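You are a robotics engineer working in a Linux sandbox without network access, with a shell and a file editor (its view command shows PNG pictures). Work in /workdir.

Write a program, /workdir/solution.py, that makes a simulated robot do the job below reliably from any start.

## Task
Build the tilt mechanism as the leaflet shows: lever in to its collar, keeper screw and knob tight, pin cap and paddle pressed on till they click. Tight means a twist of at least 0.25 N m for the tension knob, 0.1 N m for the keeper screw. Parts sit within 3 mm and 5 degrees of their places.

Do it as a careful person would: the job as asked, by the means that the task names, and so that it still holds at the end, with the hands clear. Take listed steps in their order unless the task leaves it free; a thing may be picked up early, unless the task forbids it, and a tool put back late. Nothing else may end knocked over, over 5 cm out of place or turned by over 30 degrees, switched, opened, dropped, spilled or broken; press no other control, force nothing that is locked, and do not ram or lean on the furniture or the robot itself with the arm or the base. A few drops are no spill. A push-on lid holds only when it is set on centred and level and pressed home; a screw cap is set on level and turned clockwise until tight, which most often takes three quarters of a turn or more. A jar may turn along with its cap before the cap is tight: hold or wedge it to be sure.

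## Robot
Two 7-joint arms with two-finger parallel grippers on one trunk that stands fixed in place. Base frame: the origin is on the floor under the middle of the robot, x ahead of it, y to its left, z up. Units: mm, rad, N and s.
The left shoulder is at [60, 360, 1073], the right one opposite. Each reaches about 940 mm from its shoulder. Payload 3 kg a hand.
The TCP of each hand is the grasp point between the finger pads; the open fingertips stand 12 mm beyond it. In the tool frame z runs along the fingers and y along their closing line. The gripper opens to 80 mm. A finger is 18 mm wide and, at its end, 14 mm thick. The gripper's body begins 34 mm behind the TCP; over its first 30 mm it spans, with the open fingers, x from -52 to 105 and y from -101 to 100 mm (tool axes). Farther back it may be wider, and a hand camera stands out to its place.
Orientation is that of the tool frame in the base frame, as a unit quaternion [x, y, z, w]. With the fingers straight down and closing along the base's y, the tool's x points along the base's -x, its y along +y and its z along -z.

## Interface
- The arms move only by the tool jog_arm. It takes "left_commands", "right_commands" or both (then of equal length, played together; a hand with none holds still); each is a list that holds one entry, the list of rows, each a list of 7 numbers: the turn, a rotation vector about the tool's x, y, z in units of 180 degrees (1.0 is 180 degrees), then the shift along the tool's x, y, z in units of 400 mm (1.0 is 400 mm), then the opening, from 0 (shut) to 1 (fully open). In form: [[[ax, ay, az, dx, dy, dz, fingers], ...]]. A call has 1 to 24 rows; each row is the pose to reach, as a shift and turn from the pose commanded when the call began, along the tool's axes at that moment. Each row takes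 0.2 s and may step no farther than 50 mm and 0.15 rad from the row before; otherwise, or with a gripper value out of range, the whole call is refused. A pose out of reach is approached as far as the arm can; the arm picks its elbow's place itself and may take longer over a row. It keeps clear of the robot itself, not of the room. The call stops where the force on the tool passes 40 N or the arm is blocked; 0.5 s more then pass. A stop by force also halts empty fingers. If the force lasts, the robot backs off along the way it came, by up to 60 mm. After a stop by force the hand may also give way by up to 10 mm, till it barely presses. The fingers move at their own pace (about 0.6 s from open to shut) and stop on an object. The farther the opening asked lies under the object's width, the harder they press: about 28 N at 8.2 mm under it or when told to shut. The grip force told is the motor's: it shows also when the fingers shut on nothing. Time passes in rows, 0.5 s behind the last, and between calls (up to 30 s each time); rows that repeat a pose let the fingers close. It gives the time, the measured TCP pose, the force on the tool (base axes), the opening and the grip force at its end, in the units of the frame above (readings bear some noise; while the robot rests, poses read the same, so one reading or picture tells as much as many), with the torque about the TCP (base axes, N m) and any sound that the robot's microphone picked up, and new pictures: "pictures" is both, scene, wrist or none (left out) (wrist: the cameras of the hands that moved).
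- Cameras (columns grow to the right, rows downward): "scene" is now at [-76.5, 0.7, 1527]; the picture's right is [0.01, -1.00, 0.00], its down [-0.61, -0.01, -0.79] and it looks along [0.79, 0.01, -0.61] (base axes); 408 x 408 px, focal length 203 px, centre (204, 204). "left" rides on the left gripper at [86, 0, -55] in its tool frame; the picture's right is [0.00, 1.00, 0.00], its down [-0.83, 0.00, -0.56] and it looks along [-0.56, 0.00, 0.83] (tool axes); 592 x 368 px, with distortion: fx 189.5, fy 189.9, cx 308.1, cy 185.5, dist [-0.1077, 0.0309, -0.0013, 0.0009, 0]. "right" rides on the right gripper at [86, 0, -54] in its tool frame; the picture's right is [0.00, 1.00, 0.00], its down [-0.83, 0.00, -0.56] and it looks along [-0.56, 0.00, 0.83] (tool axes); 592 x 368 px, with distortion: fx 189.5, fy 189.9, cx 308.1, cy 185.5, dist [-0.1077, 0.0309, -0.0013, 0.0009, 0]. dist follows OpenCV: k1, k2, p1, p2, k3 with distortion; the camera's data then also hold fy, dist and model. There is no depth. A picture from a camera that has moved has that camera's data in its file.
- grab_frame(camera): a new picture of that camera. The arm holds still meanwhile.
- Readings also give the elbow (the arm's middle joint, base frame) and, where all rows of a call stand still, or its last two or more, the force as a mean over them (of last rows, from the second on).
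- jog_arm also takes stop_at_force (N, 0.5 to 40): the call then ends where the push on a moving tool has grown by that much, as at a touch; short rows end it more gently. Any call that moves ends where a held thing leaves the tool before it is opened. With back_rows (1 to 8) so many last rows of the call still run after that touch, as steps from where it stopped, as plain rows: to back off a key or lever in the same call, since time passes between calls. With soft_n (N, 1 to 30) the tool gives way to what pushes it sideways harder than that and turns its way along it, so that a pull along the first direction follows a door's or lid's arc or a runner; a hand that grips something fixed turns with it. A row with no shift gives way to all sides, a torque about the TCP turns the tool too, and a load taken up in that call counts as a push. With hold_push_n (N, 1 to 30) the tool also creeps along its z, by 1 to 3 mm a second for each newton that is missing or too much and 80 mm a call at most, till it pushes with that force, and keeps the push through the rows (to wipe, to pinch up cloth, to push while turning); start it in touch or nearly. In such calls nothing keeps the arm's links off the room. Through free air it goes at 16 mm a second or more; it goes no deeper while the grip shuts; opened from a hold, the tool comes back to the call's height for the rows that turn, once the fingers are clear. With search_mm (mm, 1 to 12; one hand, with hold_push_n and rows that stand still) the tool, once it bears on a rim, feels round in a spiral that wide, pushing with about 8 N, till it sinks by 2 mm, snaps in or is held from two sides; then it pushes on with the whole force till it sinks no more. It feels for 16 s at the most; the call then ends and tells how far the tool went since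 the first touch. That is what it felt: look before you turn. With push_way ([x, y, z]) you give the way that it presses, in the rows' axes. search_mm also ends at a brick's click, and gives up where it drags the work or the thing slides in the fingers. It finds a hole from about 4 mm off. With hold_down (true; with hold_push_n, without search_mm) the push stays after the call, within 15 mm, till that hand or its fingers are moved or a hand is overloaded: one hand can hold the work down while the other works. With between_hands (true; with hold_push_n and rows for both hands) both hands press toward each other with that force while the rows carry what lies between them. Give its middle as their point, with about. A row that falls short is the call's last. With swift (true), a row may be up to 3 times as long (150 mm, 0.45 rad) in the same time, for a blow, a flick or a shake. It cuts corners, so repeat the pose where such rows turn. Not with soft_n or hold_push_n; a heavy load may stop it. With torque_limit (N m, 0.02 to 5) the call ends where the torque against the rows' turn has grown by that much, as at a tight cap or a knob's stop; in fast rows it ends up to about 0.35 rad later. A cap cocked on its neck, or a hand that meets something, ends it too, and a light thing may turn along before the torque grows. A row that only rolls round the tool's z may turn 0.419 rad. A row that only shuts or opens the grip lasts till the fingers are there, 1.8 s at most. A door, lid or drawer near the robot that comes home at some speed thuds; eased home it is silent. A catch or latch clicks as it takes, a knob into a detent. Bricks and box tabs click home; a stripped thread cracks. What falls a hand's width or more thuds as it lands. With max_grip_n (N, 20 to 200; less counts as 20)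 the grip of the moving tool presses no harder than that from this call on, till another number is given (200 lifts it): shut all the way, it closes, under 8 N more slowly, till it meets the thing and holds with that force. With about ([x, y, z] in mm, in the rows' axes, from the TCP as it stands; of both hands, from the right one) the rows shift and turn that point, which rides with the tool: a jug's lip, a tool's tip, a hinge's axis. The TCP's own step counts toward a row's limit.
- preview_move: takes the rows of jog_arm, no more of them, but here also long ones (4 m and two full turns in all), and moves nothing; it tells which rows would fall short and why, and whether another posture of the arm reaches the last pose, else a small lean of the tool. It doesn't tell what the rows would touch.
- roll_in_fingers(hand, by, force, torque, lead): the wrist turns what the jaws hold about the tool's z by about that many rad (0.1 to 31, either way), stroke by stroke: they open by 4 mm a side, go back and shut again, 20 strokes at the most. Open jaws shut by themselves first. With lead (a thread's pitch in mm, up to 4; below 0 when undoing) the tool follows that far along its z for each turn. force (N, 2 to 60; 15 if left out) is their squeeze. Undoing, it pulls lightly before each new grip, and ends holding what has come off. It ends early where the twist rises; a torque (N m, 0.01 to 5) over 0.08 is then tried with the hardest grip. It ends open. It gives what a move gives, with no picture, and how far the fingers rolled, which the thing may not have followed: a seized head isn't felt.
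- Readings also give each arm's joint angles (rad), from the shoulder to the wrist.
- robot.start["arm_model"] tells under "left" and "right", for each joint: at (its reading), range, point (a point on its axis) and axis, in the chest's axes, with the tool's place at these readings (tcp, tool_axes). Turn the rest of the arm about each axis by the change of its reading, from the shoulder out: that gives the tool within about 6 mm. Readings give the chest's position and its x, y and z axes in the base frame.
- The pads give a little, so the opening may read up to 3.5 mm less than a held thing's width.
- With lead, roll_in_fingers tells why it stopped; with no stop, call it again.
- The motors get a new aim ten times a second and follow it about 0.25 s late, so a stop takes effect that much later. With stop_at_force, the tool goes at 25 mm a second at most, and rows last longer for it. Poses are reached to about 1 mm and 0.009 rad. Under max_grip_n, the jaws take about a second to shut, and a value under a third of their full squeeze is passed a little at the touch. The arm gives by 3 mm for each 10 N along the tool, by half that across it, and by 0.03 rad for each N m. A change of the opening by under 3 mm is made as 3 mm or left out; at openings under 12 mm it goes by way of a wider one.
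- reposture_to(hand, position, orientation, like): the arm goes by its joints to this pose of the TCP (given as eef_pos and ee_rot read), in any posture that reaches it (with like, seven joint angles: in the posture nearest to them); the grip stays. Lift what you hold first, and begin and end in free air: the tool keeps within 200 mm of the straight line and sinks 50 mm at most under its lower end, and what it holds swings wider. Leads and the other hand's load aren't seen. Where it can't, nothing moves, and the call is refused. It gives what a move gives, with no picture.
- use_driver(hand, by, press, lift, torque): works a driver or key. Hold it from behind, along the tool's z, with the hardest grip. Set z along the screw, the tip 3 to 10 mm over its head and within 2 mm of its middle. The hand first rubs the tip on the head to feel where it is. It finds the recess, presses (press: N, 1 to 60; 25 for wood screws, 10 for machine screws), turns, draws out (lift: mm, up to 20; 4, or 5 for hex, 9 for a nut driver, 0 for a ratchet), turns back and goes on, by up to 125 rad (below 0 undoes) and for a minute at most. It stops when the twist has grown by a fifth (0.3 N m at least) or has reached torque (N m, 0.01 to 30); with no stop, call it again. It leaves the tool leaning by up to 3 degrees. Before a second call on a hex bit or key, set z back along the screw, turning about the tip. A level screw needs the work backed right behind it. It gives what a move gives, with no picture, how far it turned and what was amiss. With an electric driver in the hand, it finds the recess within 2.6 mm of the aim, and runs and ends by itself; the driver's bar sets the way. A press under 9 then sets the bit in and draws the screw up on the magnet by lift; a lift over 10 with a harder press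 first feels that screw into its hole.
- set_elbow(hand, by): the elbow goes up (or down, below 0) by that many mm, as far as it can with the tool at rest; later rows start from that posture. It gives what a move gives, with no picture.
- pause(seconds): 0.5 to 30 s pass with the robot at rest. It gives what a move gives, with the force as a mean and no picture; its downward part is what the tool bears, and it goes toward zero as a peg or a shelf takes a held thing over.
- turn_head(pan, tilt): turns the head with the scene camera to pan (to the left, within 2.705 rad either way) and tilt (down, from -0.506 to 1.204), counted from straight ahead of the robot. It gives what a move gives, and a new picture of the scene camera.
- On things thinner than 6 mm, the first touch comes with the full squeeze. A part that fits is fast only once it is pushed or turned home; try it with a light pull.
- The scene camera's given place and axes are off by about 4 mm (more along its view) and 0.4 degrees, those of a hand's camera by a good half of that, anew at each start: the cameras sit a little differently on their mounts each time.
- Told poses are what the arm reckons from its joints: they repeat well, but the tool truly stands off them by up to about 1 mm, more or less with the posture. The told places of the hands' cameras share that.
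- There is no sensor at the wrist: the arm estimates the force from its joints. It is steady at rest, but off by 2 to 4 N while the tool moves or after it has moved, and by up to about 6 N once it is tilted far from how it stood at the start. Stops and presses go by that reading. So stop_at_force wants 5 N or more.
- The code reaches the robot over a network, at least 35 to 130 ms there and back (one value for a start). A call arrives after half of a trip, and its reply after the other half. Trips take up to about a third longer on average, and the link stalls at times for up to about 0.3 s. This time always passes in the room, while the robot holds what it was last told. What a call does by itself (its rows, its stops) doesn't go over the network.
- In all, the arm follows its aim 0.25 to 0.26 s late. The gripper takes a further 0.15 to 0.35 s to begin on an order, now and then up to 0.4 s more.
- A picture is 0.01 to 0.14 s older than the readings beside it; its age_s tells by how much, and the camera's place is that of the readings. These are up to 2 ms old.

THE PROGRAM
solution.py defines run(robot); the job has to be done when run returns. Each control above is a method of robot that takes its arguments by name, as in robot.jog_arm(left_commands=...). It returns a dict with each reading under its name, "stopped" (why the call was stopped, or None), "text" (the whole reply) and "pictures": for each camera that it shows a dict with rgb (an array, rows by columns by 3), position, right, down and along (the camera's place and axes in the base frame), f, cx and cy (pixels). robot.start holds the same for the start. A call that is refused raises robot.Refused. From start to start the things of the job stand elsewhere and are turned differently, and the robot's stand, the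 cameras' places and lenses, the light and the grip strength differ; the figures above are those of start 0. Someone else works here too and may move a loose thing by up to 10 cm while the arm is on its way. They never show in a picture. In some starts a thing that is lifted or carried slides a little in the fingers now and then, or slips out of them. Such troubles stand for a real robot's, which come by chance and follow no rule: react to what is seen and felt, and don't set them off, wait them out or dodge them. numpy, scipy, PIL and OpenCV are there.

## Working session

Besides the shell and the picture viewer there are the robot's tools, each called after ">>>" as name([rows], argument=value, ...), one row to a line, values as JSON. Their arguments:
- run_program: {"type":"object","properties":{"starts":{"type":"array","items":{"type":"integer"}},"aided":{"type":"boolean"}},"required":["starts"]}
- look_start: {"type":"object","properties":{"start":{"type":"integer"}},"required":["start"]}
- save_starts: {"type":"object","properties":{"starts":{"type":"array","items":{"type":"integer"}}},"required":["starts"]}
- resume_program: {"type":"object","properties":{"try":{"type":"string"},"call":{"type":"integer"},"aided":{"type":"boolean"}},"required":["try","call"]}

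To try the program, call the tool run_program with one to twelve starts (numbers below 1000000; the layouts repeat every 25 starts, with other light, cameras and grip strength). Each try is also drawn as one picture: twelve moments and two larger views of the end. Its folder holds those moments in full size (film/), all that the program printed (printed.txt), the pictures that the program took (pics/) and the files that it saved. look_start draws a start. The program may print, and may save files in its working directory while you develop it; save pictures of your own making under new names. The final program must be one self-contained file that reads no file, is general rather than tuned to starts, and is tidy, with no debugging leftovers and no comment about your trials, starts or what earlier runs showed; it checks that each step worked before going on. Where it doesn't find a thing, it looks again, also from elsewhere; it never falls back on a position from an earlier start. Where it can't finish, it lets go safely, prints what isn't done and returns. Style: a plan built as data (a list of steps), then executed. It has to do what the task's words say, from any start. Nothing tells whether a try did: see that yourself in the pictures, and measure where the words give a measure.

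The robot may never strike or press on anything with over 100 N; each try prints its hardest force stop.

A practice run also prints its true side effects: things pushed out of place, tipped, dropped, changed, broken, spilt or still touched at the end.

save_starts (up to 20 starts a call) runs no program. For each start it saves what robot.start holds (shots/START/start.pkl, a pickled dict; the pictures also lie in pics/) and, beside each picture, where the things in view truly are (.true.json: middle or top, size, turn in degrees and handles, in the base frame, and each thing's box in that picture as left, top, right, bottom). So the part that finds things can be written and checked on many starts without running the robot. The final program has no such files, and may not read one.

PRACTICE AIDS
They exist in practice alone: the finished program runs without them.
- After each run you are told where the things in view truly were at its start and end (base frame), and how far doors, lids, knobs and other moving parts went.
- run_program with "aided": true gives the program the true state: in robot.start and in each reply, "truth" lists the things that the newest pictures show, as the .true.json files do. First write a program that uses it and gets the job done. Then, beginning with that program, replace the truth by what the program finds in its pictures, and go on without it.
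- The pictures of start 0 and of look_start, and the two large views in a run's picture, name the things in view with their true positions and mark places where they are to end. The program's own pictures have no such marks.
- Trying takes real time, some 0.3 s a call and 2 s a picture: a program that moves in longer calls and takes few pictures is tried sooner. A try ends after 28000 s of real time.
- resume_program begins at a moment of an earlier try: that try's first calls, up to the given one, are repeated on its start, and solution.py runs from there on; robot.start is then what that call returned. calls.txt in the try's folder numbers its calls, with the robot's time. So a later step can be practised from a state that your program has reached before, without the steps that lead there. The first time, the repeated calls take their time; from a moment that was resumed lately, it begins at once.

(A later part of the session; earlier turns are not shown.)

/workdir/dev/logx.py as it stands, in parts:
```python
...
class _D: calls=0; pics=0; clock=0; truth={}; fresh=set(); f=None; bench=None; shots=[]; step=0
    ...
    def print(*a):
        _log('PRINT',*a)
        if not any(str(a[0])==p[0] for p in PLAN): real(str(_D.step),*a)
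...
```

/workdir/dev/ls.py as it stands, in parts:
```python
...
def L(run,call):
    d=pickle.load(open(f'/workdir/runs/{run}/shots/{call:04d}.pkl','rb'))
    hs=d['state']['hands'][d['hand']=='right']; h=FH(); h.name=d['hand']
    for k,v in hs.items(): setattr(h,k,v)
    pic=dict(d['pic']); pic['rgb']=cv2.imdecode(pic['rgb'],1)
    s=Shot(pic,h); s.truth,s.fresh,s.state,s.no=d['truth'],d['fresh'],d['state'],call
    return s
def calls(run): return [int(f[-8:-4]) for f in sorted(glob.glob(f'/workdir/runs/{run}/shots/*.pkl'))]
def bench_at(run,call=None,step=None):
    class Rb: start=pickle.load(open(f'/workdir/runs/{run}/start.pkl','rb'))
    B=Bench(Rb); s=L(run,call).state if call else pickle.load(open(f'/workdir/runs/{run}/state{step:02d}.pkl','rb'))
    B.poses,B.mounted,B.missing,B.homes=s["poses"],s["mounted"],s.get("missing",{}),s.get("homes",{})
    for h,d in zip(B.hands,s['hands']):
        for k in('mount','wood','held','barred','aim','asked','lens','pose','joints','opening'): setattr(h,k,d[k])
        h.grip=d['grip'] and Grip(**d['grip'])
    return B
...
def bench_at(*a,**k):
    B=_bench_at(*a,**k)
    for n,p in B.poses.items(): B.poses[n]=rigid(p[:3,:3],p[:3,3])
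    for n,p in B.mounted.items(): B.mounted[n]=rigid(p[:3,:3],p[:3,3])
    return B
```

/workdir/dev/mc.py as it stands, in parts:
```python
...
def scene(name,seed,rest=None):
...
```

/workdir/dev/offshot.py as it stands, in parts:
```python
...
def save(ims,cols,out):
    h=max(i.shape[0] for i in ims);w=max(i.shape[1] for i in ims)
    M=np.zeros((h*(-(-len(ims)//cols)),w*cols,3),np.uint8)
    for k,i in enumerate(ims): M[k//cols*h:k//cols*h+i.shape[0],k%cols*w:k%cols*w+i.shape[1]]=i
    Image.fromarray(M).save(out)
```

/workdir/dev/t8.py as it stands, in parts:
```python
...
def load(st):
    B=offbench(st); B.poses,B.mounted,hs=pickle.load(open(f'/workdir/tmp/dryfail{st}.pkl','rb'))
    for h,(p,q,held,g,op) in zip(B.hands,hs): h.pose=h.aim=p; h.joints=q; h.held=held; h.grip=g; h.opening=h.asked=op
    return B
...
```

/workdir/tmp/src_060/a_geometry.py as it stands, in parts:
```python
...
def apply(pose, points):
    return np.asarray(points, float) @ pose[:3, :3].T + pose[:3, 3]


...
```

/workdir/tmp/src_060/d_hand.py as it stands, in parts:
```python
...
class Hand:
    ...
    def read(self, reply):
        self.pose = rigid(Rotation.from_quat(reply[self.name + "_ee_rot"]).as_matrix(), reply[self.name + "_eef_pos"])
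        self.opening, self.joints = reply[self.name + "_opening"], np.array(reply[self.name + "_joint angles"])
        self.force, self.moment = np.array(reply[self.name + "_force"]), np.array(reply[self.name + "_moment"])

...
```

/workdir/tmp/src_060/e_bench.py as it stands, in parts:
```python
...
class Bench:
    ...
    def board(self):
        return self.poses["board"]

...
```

View /tmp/o.png

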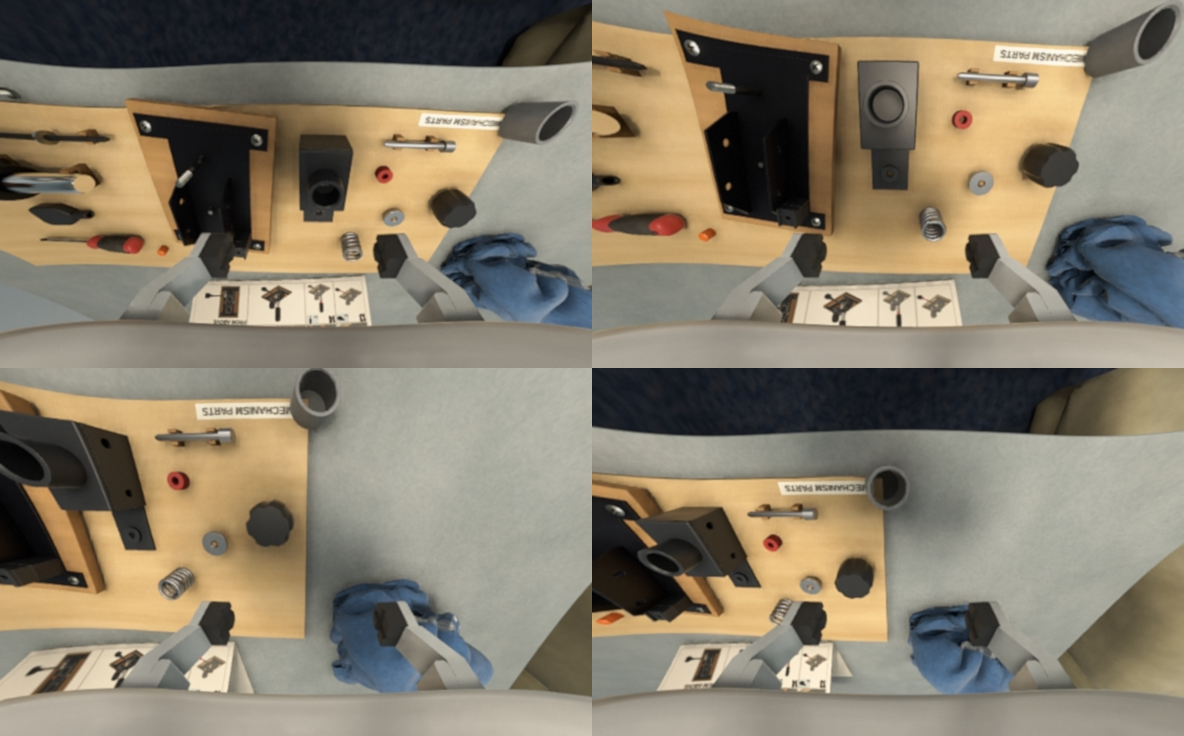

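```bash
cd /workdir && export OMP_NUM_THREADS=1 && sed -n '/^def overlay/,$p' dev/offshot.py && cat > /tmp/a.py <<'E'
exec(open('/workdir/dev/ls.py').read())
R='060_start92'
cs=[c for c in calls(R) if 221<=c<=258]
print(cs)
ims=[np.uint8(L(R,c).rgb) for c in cs[:4]]
im=np.vstack([np.hstack(ims[0:2]),np.hstack(ims[2:4])])
Image.fromarray(im).save('/tmp/o.png')
E
python3 /tmp/a.py; cat src/c_camera.py
```

```text
def overlay(s,items,centre=None,half=30,sc=8,gamma=.6,blockers=(),rot=True):
    if centre is None: x0=y0=0; H,W=s.rgb.shape[:2]
    else:
        c=s.project(np.array([centre],float))[0]; x0,y0=int(c[0])-half,int(c[1])-half; H=W=2*half
    M=np.array([[sc,0,-(x0-.5)*sc-.5],[0,sc,-(y0-.5)*sc-.5]],float)
    im=cv2.warpAffine((255*(s.rgb/255)**gamma).astype(np.uint8),M,(int(W*sc),int(H*sc)),flags=cv2.INTER_CUBIC)
    for k,(sh,p) in enumerate(items):
        _,px,_=s.outline(sh,p,blockers)
        for q in np.clip(np.nan_to_num(px@M[:,:2].T+M[:,2]),-9999,9999): cv2.circle(im,(int(round(q[0])),int(round(q[1]))),1 if sc>3 else 0,[(0,255,0),(255,0,255),(0,255,255),(255,255,0)][k%4],-1)
    return im[::-1,::-1].copy() if rot else im
def save(ims,cols,out):
    h=max(i.shape[0] for i in ims);w=max(i.shape[1] for i in ims)
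    M=np.zeros((h*(-(-len(ims)//cols)),w*cols,3),np.uint8)
    for k,i in enumerate(ims): M[k//cols*h:k//cols*h+i.shape[0],k%cols*w:k%cols*w+i.shape[1]]=i
    Image.fromarray(M).save(out)
[221, 224, 226, 228, 230, 232, 234, 236, 238, 240, 242, 244, 246, 248, 250, 252, 254, 258]


# ---------------------------------------------------------------- pictures and edge fitting

def camera_pose(picture):
    return rigid(np.column_stack([picture["right"], picture["down"], picture["along"]]), picture["position"])


class Shot:
    """One picture of a hand's camera, with where it was taken from."""

    def __init__(self, picture, hand):
        self.rgb = np.asarray(picture["rgb"], np.float32)
        self.smooth = cv2.GaussianBlur(self.rgb, (0, 0), 0.6)
        self.focal = np.array([picture["f"], picture["fy"]])
        self.centre = np.array([picture["cx"], picture["cy"]])
        self.dist = np.array(picture["dist"], float)
        self.told, self.hand, self.tool, self.opening = camera_pose(picture), hand, hand.pose, hand.opening
        self.blockers = [(hand.shape(), hand.pose)]

    @property
    def camera(self):
        return self.told @ twist(self.hand.mount)

    @cached_property
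    def tone(self):
        return cv2.GaussianBlur(np.log(self.rgb.mean(2) + 15), (0, 0), 1)

    @cached_property
    def grain(self):
        """The cosine and sine of twice the direction of the short edges, fading where they are faint."""
        x, y = (cv2.Sobel(np.log(self.smooth + 15), -1, *order, scale=1 / 8) for order in ((1, 0), (0, 1)))
        grain = np.dstack([(y * y - x * x).mean(2), -2 * (x * y).mean(2)]) / ((x * x + y * y).mean(2, keepdims=True) + 0.03 ** 2)
        half = np.arctan2(grain[..., 1], grain[..., 0]) / 2
        pixels, along = np.indices(half.shape[::-1]).T, np.dstack([np.cos(half), np.sin(half)])
        goes_on = np.min([(self.sample(grain, pixels + k * along) * unit(grain)).sum(2) for k in (-15, 15)], 0)
        return np.float32(grain * ramp(goes_on, 0.3, 0.1)[..., None])

    def _distort(self, x, y):
        k1, k2, p1, p2, k3 = self.dist
        r2 = np.minimum(x * x + y * y, 5)
        k = 1 + r2 * (k1 + r2 * (k2 + r2 * k3))
        return np.stack([x * k + 2 * p1 * x * y + p2 * (r2 + 2 * x * x), y * k + p1 * (r2 + 2 * y * y) + 2 * p2 * x * y], -1)

    def project(self, points):
        c = apply(inv(self.camera), points)
        depth = np.maximum(c[..., 2], 1e-3)
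        return self._distort(c[..., 0] / depth, c[..., 1] / depth) * self.focal + self.centre

    def rays(self, pixels):
        goal = (np.asarray(pixels, float) - self.centre) / self.focal
        xy = goal.copy()
        for _ in range(12):
            xy += goal - self._distort(xy[..., 0], xy[..., 1])
        return unit(np.concatenate([xy, np.ones_like(xy[..., :1])], -1) @ self.camera[:3, :3].T)

    def sees(self, points, blockers=(), margin=1.2):
        """Which points lie inside the picture and behind none of the blockers."""
        u, v = self.project(points).T
        seen = (u > 4) & (v > 4) & (u < self.rgb.shape[1] - 5) & (v < self.rgb.shape[0] - 5)
        eye = self.camera[:3, 3]
        for shape, pose in [*self.blockers, *blockers]:
            if seen.any():
                back = inv(pose)
                solids = shape if shape is not self.blockers[0][0] else shape.front
                seen[seen] = ~solids.hides(apply(back, points[seen]), apply(back, eye), margin)
        return seen

    def sample(self, image, pixels, method=cv2.INTER_LINEAR):
        grid = np.asarray(pixels, np.float32).reshape(-1, 2)
        rows = -(-len(grid) // 4096)
        padded = np.resize(grid, (rows, min(len(grid), 4096), 2))
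        values = cv2.remap(image, padded[..., 0], padded[..., 1], method, borderMode=cv2.BORDER_REPLICATE)
        return values.reshape(-1, *image.shape[2:])[:len(grid)].reshape(*np.shape(pixels)[:-1], *image.shape[2:])

    def outline(self, shape, pose, blockers=(), everything=False):
        """The model's visible edge points, their pixels and the edges' normals in the picture."""
        points, tangents = shape.edges(apply(inv(pose), self.camera[:3, 3]))
        points, tangents = apply(pose, points), tangents @ pose[:3, :3].T
        if not everything:
            seen = self.sees(points, blockers)
            points, tangents = points[seen], tangents[seen]
        pixels = self.project(points)
        along = unit(self.project(points + 0.1 * tangents) - pixels)
        return points, pixels, along[:, ::-1] * (-1, 1)

    def along_edges(self, shape, pose, moves):
        """How many of the model's edge points have an edge of their direction, for each move in the picture."""
        eye = apply(inv(pose), self.camera[:3, 3])
        points, tangents = shape.edges(eye)
        pixels = self.project(apply(pose, points))
        x, y = unit(self.project(apply(pose, points + 0.1 * tangents)) - pixels).T
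        wanted = np.c_[x * x - y * y, 2 * x * y] * norm(np.cross(tangents, unit(eye)))[:, None]
        return (self.sample(self.grain, pixels + moves) * wanted).sum((-1, -2))

    def match(self, shape, pose, reach, blockers=(), everything=False):
        """Looks across each model edge for the picture's edge.

        Returns the points, the pixels that each moves across its edge per mm, the edge's offset and its weight.
        """
        points, pixels, normals = self.outline(shape, pose, blockers, everything)
        if not len(points):
            return points, points, np.zeros(0), np.zeros(0)
        steps = np.arange(-reach - 1, reach + 1.01, 0.5)
        across = pixels[:, None] + normals[:, None] * steps[:, None]
        along = (normals[:, ::-1] * (1, -1))[:, None]
        profile = sum(self.sample(self.smooth, across + k * along, cv2.INTER_CUBIC) for k in (-1, 0, 1)) / 3
        slope, steps = norm(profile[:, 2:] - profile[:, :-2]), steps[1:-1]
        middle = slope[:, 1:-1]
        peaks = (middle > slope[:, :-2]) & (middle >= slope[:, 2:])
        merit = peaks * np.sqrt(middle) * np.exp(-0.85 * (steps[1:-1] / reach) ** 2)
        i, j = np.arange(len(points)), merit.argmax(1) + 1
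        a, b, c = slope[i, j - 1], slope[i, j], slope[i, j + 1]
        offsets = steps[j] + np.clip(0.25 * (a - c) / np.minimum(a - 2 * b + c, -1e-6), -0.5, 0.5)
        gains = np.stack([((self.project(points + 0.1 * axis) - pixels) * normals).sum(1) * 10 for axis in np.eye(3)], 1)
        return points, gains, offsets, np.clip((b - 5) / 20, 0, 1) * peaks.any(1)


def leverage(points, gains, axes):
    """Pixels per mm of shift and per degree of turn about the axes of a pose."""
    turning = np.cross(points - axes[:3, 3], gains) * np.pi / 180
    return np.hstack([gains @ axes[:3, :3], turning @ axes[:3, :3]])


def robust_step(jacobian, offsets, weights, slack, so_far, reach):
    """A least-squares step that disregards outliers and is drawn back by the slack."""
    prior, step = 1 / np.maximum(np.asarray(slack, float), 1e-4) ** 2, np.zeros(len(slack))
    for width in (0.6, 0.4, 0.3, 0.25, 0.25):
        w = weights / (1 + ((offsets - jacobian @ step) / (max(reach, 1.6) * width)) ** 2) ** 2
        step = np.linalg.solve(jacobian.T @ (jacobian * w[:, None]) + np.diag(prior), jacobian.T @ (w * offsets) - prior * so_far)
    return step


@dataclass
class Fit:
    pose: np.ndarray
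    support: float  # the share of the visible edge that the pictures confirm
    count: int


def fit(shape, pose, shots, slack, reaches=(4, 3, 2, 1.5), blockers=(), axes=None):
    """Moves a model onto its edges in the shots. slack: how far it may shift along and turn about the axes."""
    axes = shift(apply(pose, shape.corners.mean(0))) if axes is None else axes
    delta, now = np.zeros(6), pose
    for reach in reaches:
        points, gains, offsets, weights = map(np.concatenate, zip(*(s.match(shape, now, reach, blockers) for s in shots)))
        jacobian = leverage(points, gains, axes @ shift(delta[:3]))
        step = robust_step(jacobian, offsets, weights, slack, delta, reach)
        delta = delta + step
        now = axes @ twist(delta) @ inv(axes) @ pose
    support = (weights * np.exp(-((offsets - jacobian @ step) / 0.7) ** 2)).sum() / max(len(weights), 1)
    return Fit(rigid(now[:3, :3], now[:3, 3]), support, len(weights))


def find_pads(hand, shots):
    """A first value of how the camera sits on its mount, from where the dark pads show."""
    grid = np.arange(-5, 5.1, 0.5)
    trials = np.array([(x, y, z) for z in np.arange(-4.5, 4.6, 1.5) for x in grid for y in grid])
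    merit = np.zeros(len(trials))
    hand.mount = np.zeros(6)
    for shot in shots:
        points, pixels, normals = shot.outline(pad_marks(shot.opening), shot.tool, everything=True)
        middles = np.outer(np.sign(apply(inv(shot.tool), points)[:, 1]), (0, shot.opening / 2 + 4, 0)) + Z
        normals = normals * np.sign(((pixels - shot.project(apply(shot.tool, middles))) * normals).sum(1))[:, None]
        moved = shot.project(points - (trials @ shot.camera[:3, :3].T)[:, None])
        merit += np.tanh(2 * (shot.sample(shot.tone, moved + normals) - shot.sample(shot.tone, moved - normals))).mean(1)
    hand.mount[:3] = trials[merit.argmax()]


def calibrate(hand, shots, plate=None):
    """Refines the camera's mount from the pads and, if given, from the plate, whose refined pose is returned."""
    slack, delta = np.array([2, 2, 2, 0.25, 0.25, 0.25, 5, 5, 5, 0.05, 0.05, 2]), np.zeros(6)
    for reach in (2.5, 2, 1.5, 1.5):
        blocks = []
        for shot in shots:
            points, gains, offsets, weights = shot.match(pad_marks(shot.opening), shot.tool, reach, everything=True)
            blocks.append((np.c_[-leverage(points, gains, shot.camera), 0 * gains, 0 * gains], offsets, weights * 8 / len(shots)))
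            if plate is not None:
                now = plate @ twist(delta)
                points, gains, offsets, weights = shot.match(SHAPES["plate"], now, reach)
                blocks.append((np.c_[-leverage(points, gains, shot.camera), leverage(points, gains, now)], offsets, weights * 0.3))
        step = robust_step(*map(np.concatenate, zip(*blocks)), slack, np.r_[hand.mount, delta], reach)
        hand.mount, delta = hand.mount + step[:6], delta + step[6:]
    return None if plate is None else plate @ twist(delta)
```

View /tmp/o.png

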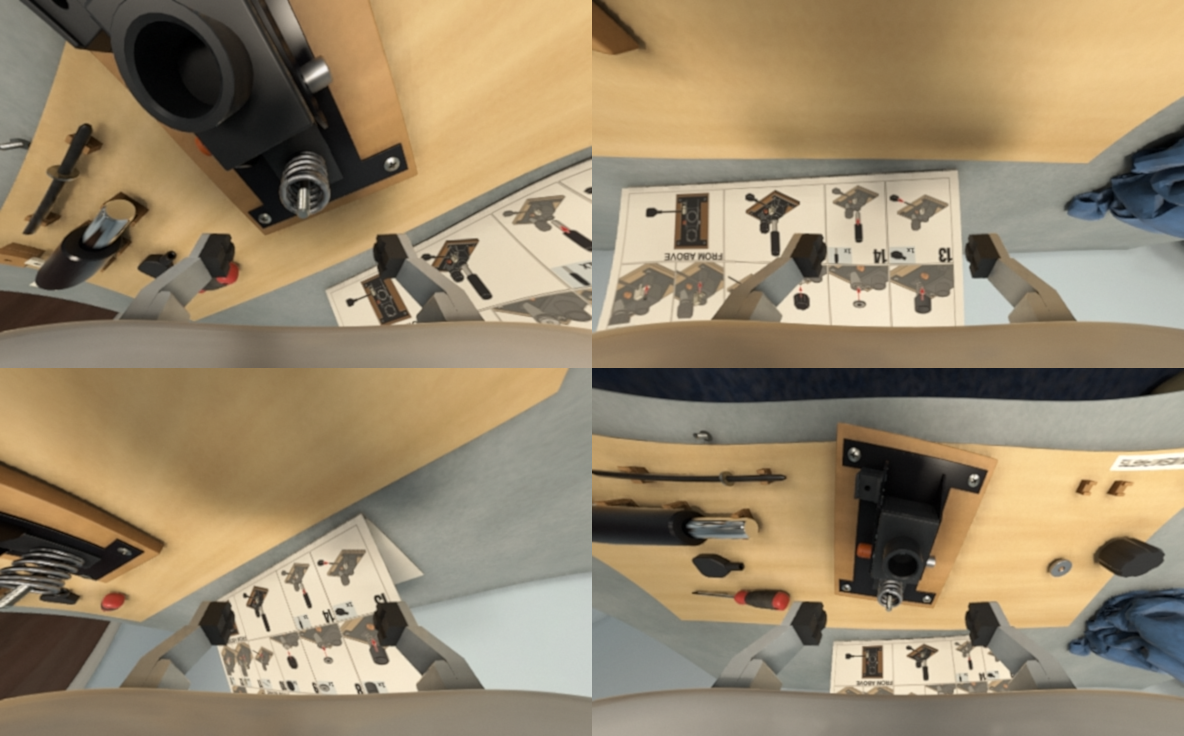

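```bash
cd /workdir && export OMP_NUM_THREADS=1 && cat > /tmp/a.py <<'E'
import json,glob,re
import numpy as np
for f in sorted(glob.glob('shots/*/pics/*scene.true.json'),key=lambda f:int(f.split('/')[1])):
    d=json.load(open(f)); d=d if isinstance(d,list) else d.get('things',d)
    names={t['name']:t for t in d}
    if f.split('/')[1]=='0': print(list(names))
    b=[t for n,t in names.items() if 'board' in n]; l=[t for n,t in names.items() if 'leaflet' in n or 'cloth' in n or 'rag' in n]
    print(f.split('/')[1],[(t['name'][:7],t.get('centre',t.get('middle')),t['size'],t.get('yaw')) for t in b+l])
E
python3 /tmp/a.py | cut -c1-250
```

```text
['mechanism plate', 'rubber stop', 'rocker housing', 'pivot pin', 'tension spring', 'spring sleeve', 'spring washer', 'height lever', 'lever keeper', 'short gas lift', 'pin cap', 'tension knob', 'keeper screw', 'height paddle']
0 []
1 [('mechani', [756.0, 117.0, 757.0], [900.0, 350.0, 34.0], -91.0)]
2 [('mechani', [769.0, 100.0, 757.0], [900.0, 350.0, 34.0], -89.0)]
3 [('mechani', [762.0, 3.0, 757.0], [900.0, 350.0, 34.0], -91.0)]
4 []
5 [('mechani', [767.0, -8.0, 757.0], [900.0, 350.0, 34.0], -91.0)]
6 [('mechani', [760.0, 50.0, 757.0], [900.0, 350.0, 34.0], -90.0)]
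7 [('mechani', [760.0, 0.0, 757.0], [900.0, 350.0, 34.0], -90.0)]
8 [('mechani', [760.0, 100.0, 757.0], [900.0, 350.0, 34.0], -90.0)]
9 [('mechani', [760.0, 50.0, 757.0], [900.0, 350.0, 34.0], -90.0)]
10 []
11 [('mechani', [760.0, 0.0, 757.0], [900.0, 350.0, 34.0], -90.0)]
12 []
13 [('mechani', [761.0, 0.0, 757.0], [900.0, 350.0, 34.0], -90.0)]
14 [('mechani', [760.0, 0.0, 757.0], [900.0, 350.0, 34.0], -90.0)]
15 [('mechani', [762.0, 8.0, 757.0], [900.0, 350.0, 34.0], -91.0)]
16 [('mechani', [761.0, 9.0, 757.0], [900.0, 350.0, 34.0], -91.0)]
17 [('mechani', [762.0, -11.0, 757.0], [900.0, 350.0, 34.0], -91.0)]
18 [('mechani', [760.0, 0.0, 757.0], [900.0, 350.0, 34.0], -90.0)]
19 []
```

```bash
cd /workdir && export OMP_NUM_THREADS=1 && cat > /tmp/a.py <<'E'
exec(open('/workdir/dev/ls.py').read())
import json
rows=[]
for R in sorted(glob.glob('runs/060_start*')+glob.glob('runs/058_start*')):
    R=R.split('/')[1]
    try: B=bench_at(R,step=1)
    except Exception as e: print(R,e); continue
    j=json.load(open(f'runs/{R}/pics/000_scene.json')); im=np.array(Image.open(f'runs/{R}/pics/000_scene.png').convert('RGB'))
    ys,ss=np.meshgrid(np.arange(420,-420,-1.5),np.arange(60,-40,-1.5))
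    P=np.dstack([200+np.maximum(ss,0)*.5+np.minimum(ss,0),ys,-9+np.maximum(ss,0)*.866]); W=apply(B.board,P)-j['position']
    u=j['cx']+j['f']*(W@j['right'])/(W@j['along']); v=j['cy']+j['f']*(W@j['down'])/(W@j['along'])
    o=cv2.remap(im,np.float32(u),np.float32(v),cv2.INTER_LINEAR)
    for y in(230,-230): o[:,int((420-y)/1.5)]=(255,0,0)
    cv2.putText(o,R[-2:]+' %d'%B.board[1,3],(2,12),0,.45,(255,255,0)); rows.append(o)
save(rows,2,'/tmp/o.png')
E
python3 /tmp/a.py
```

```text
(no output)
```

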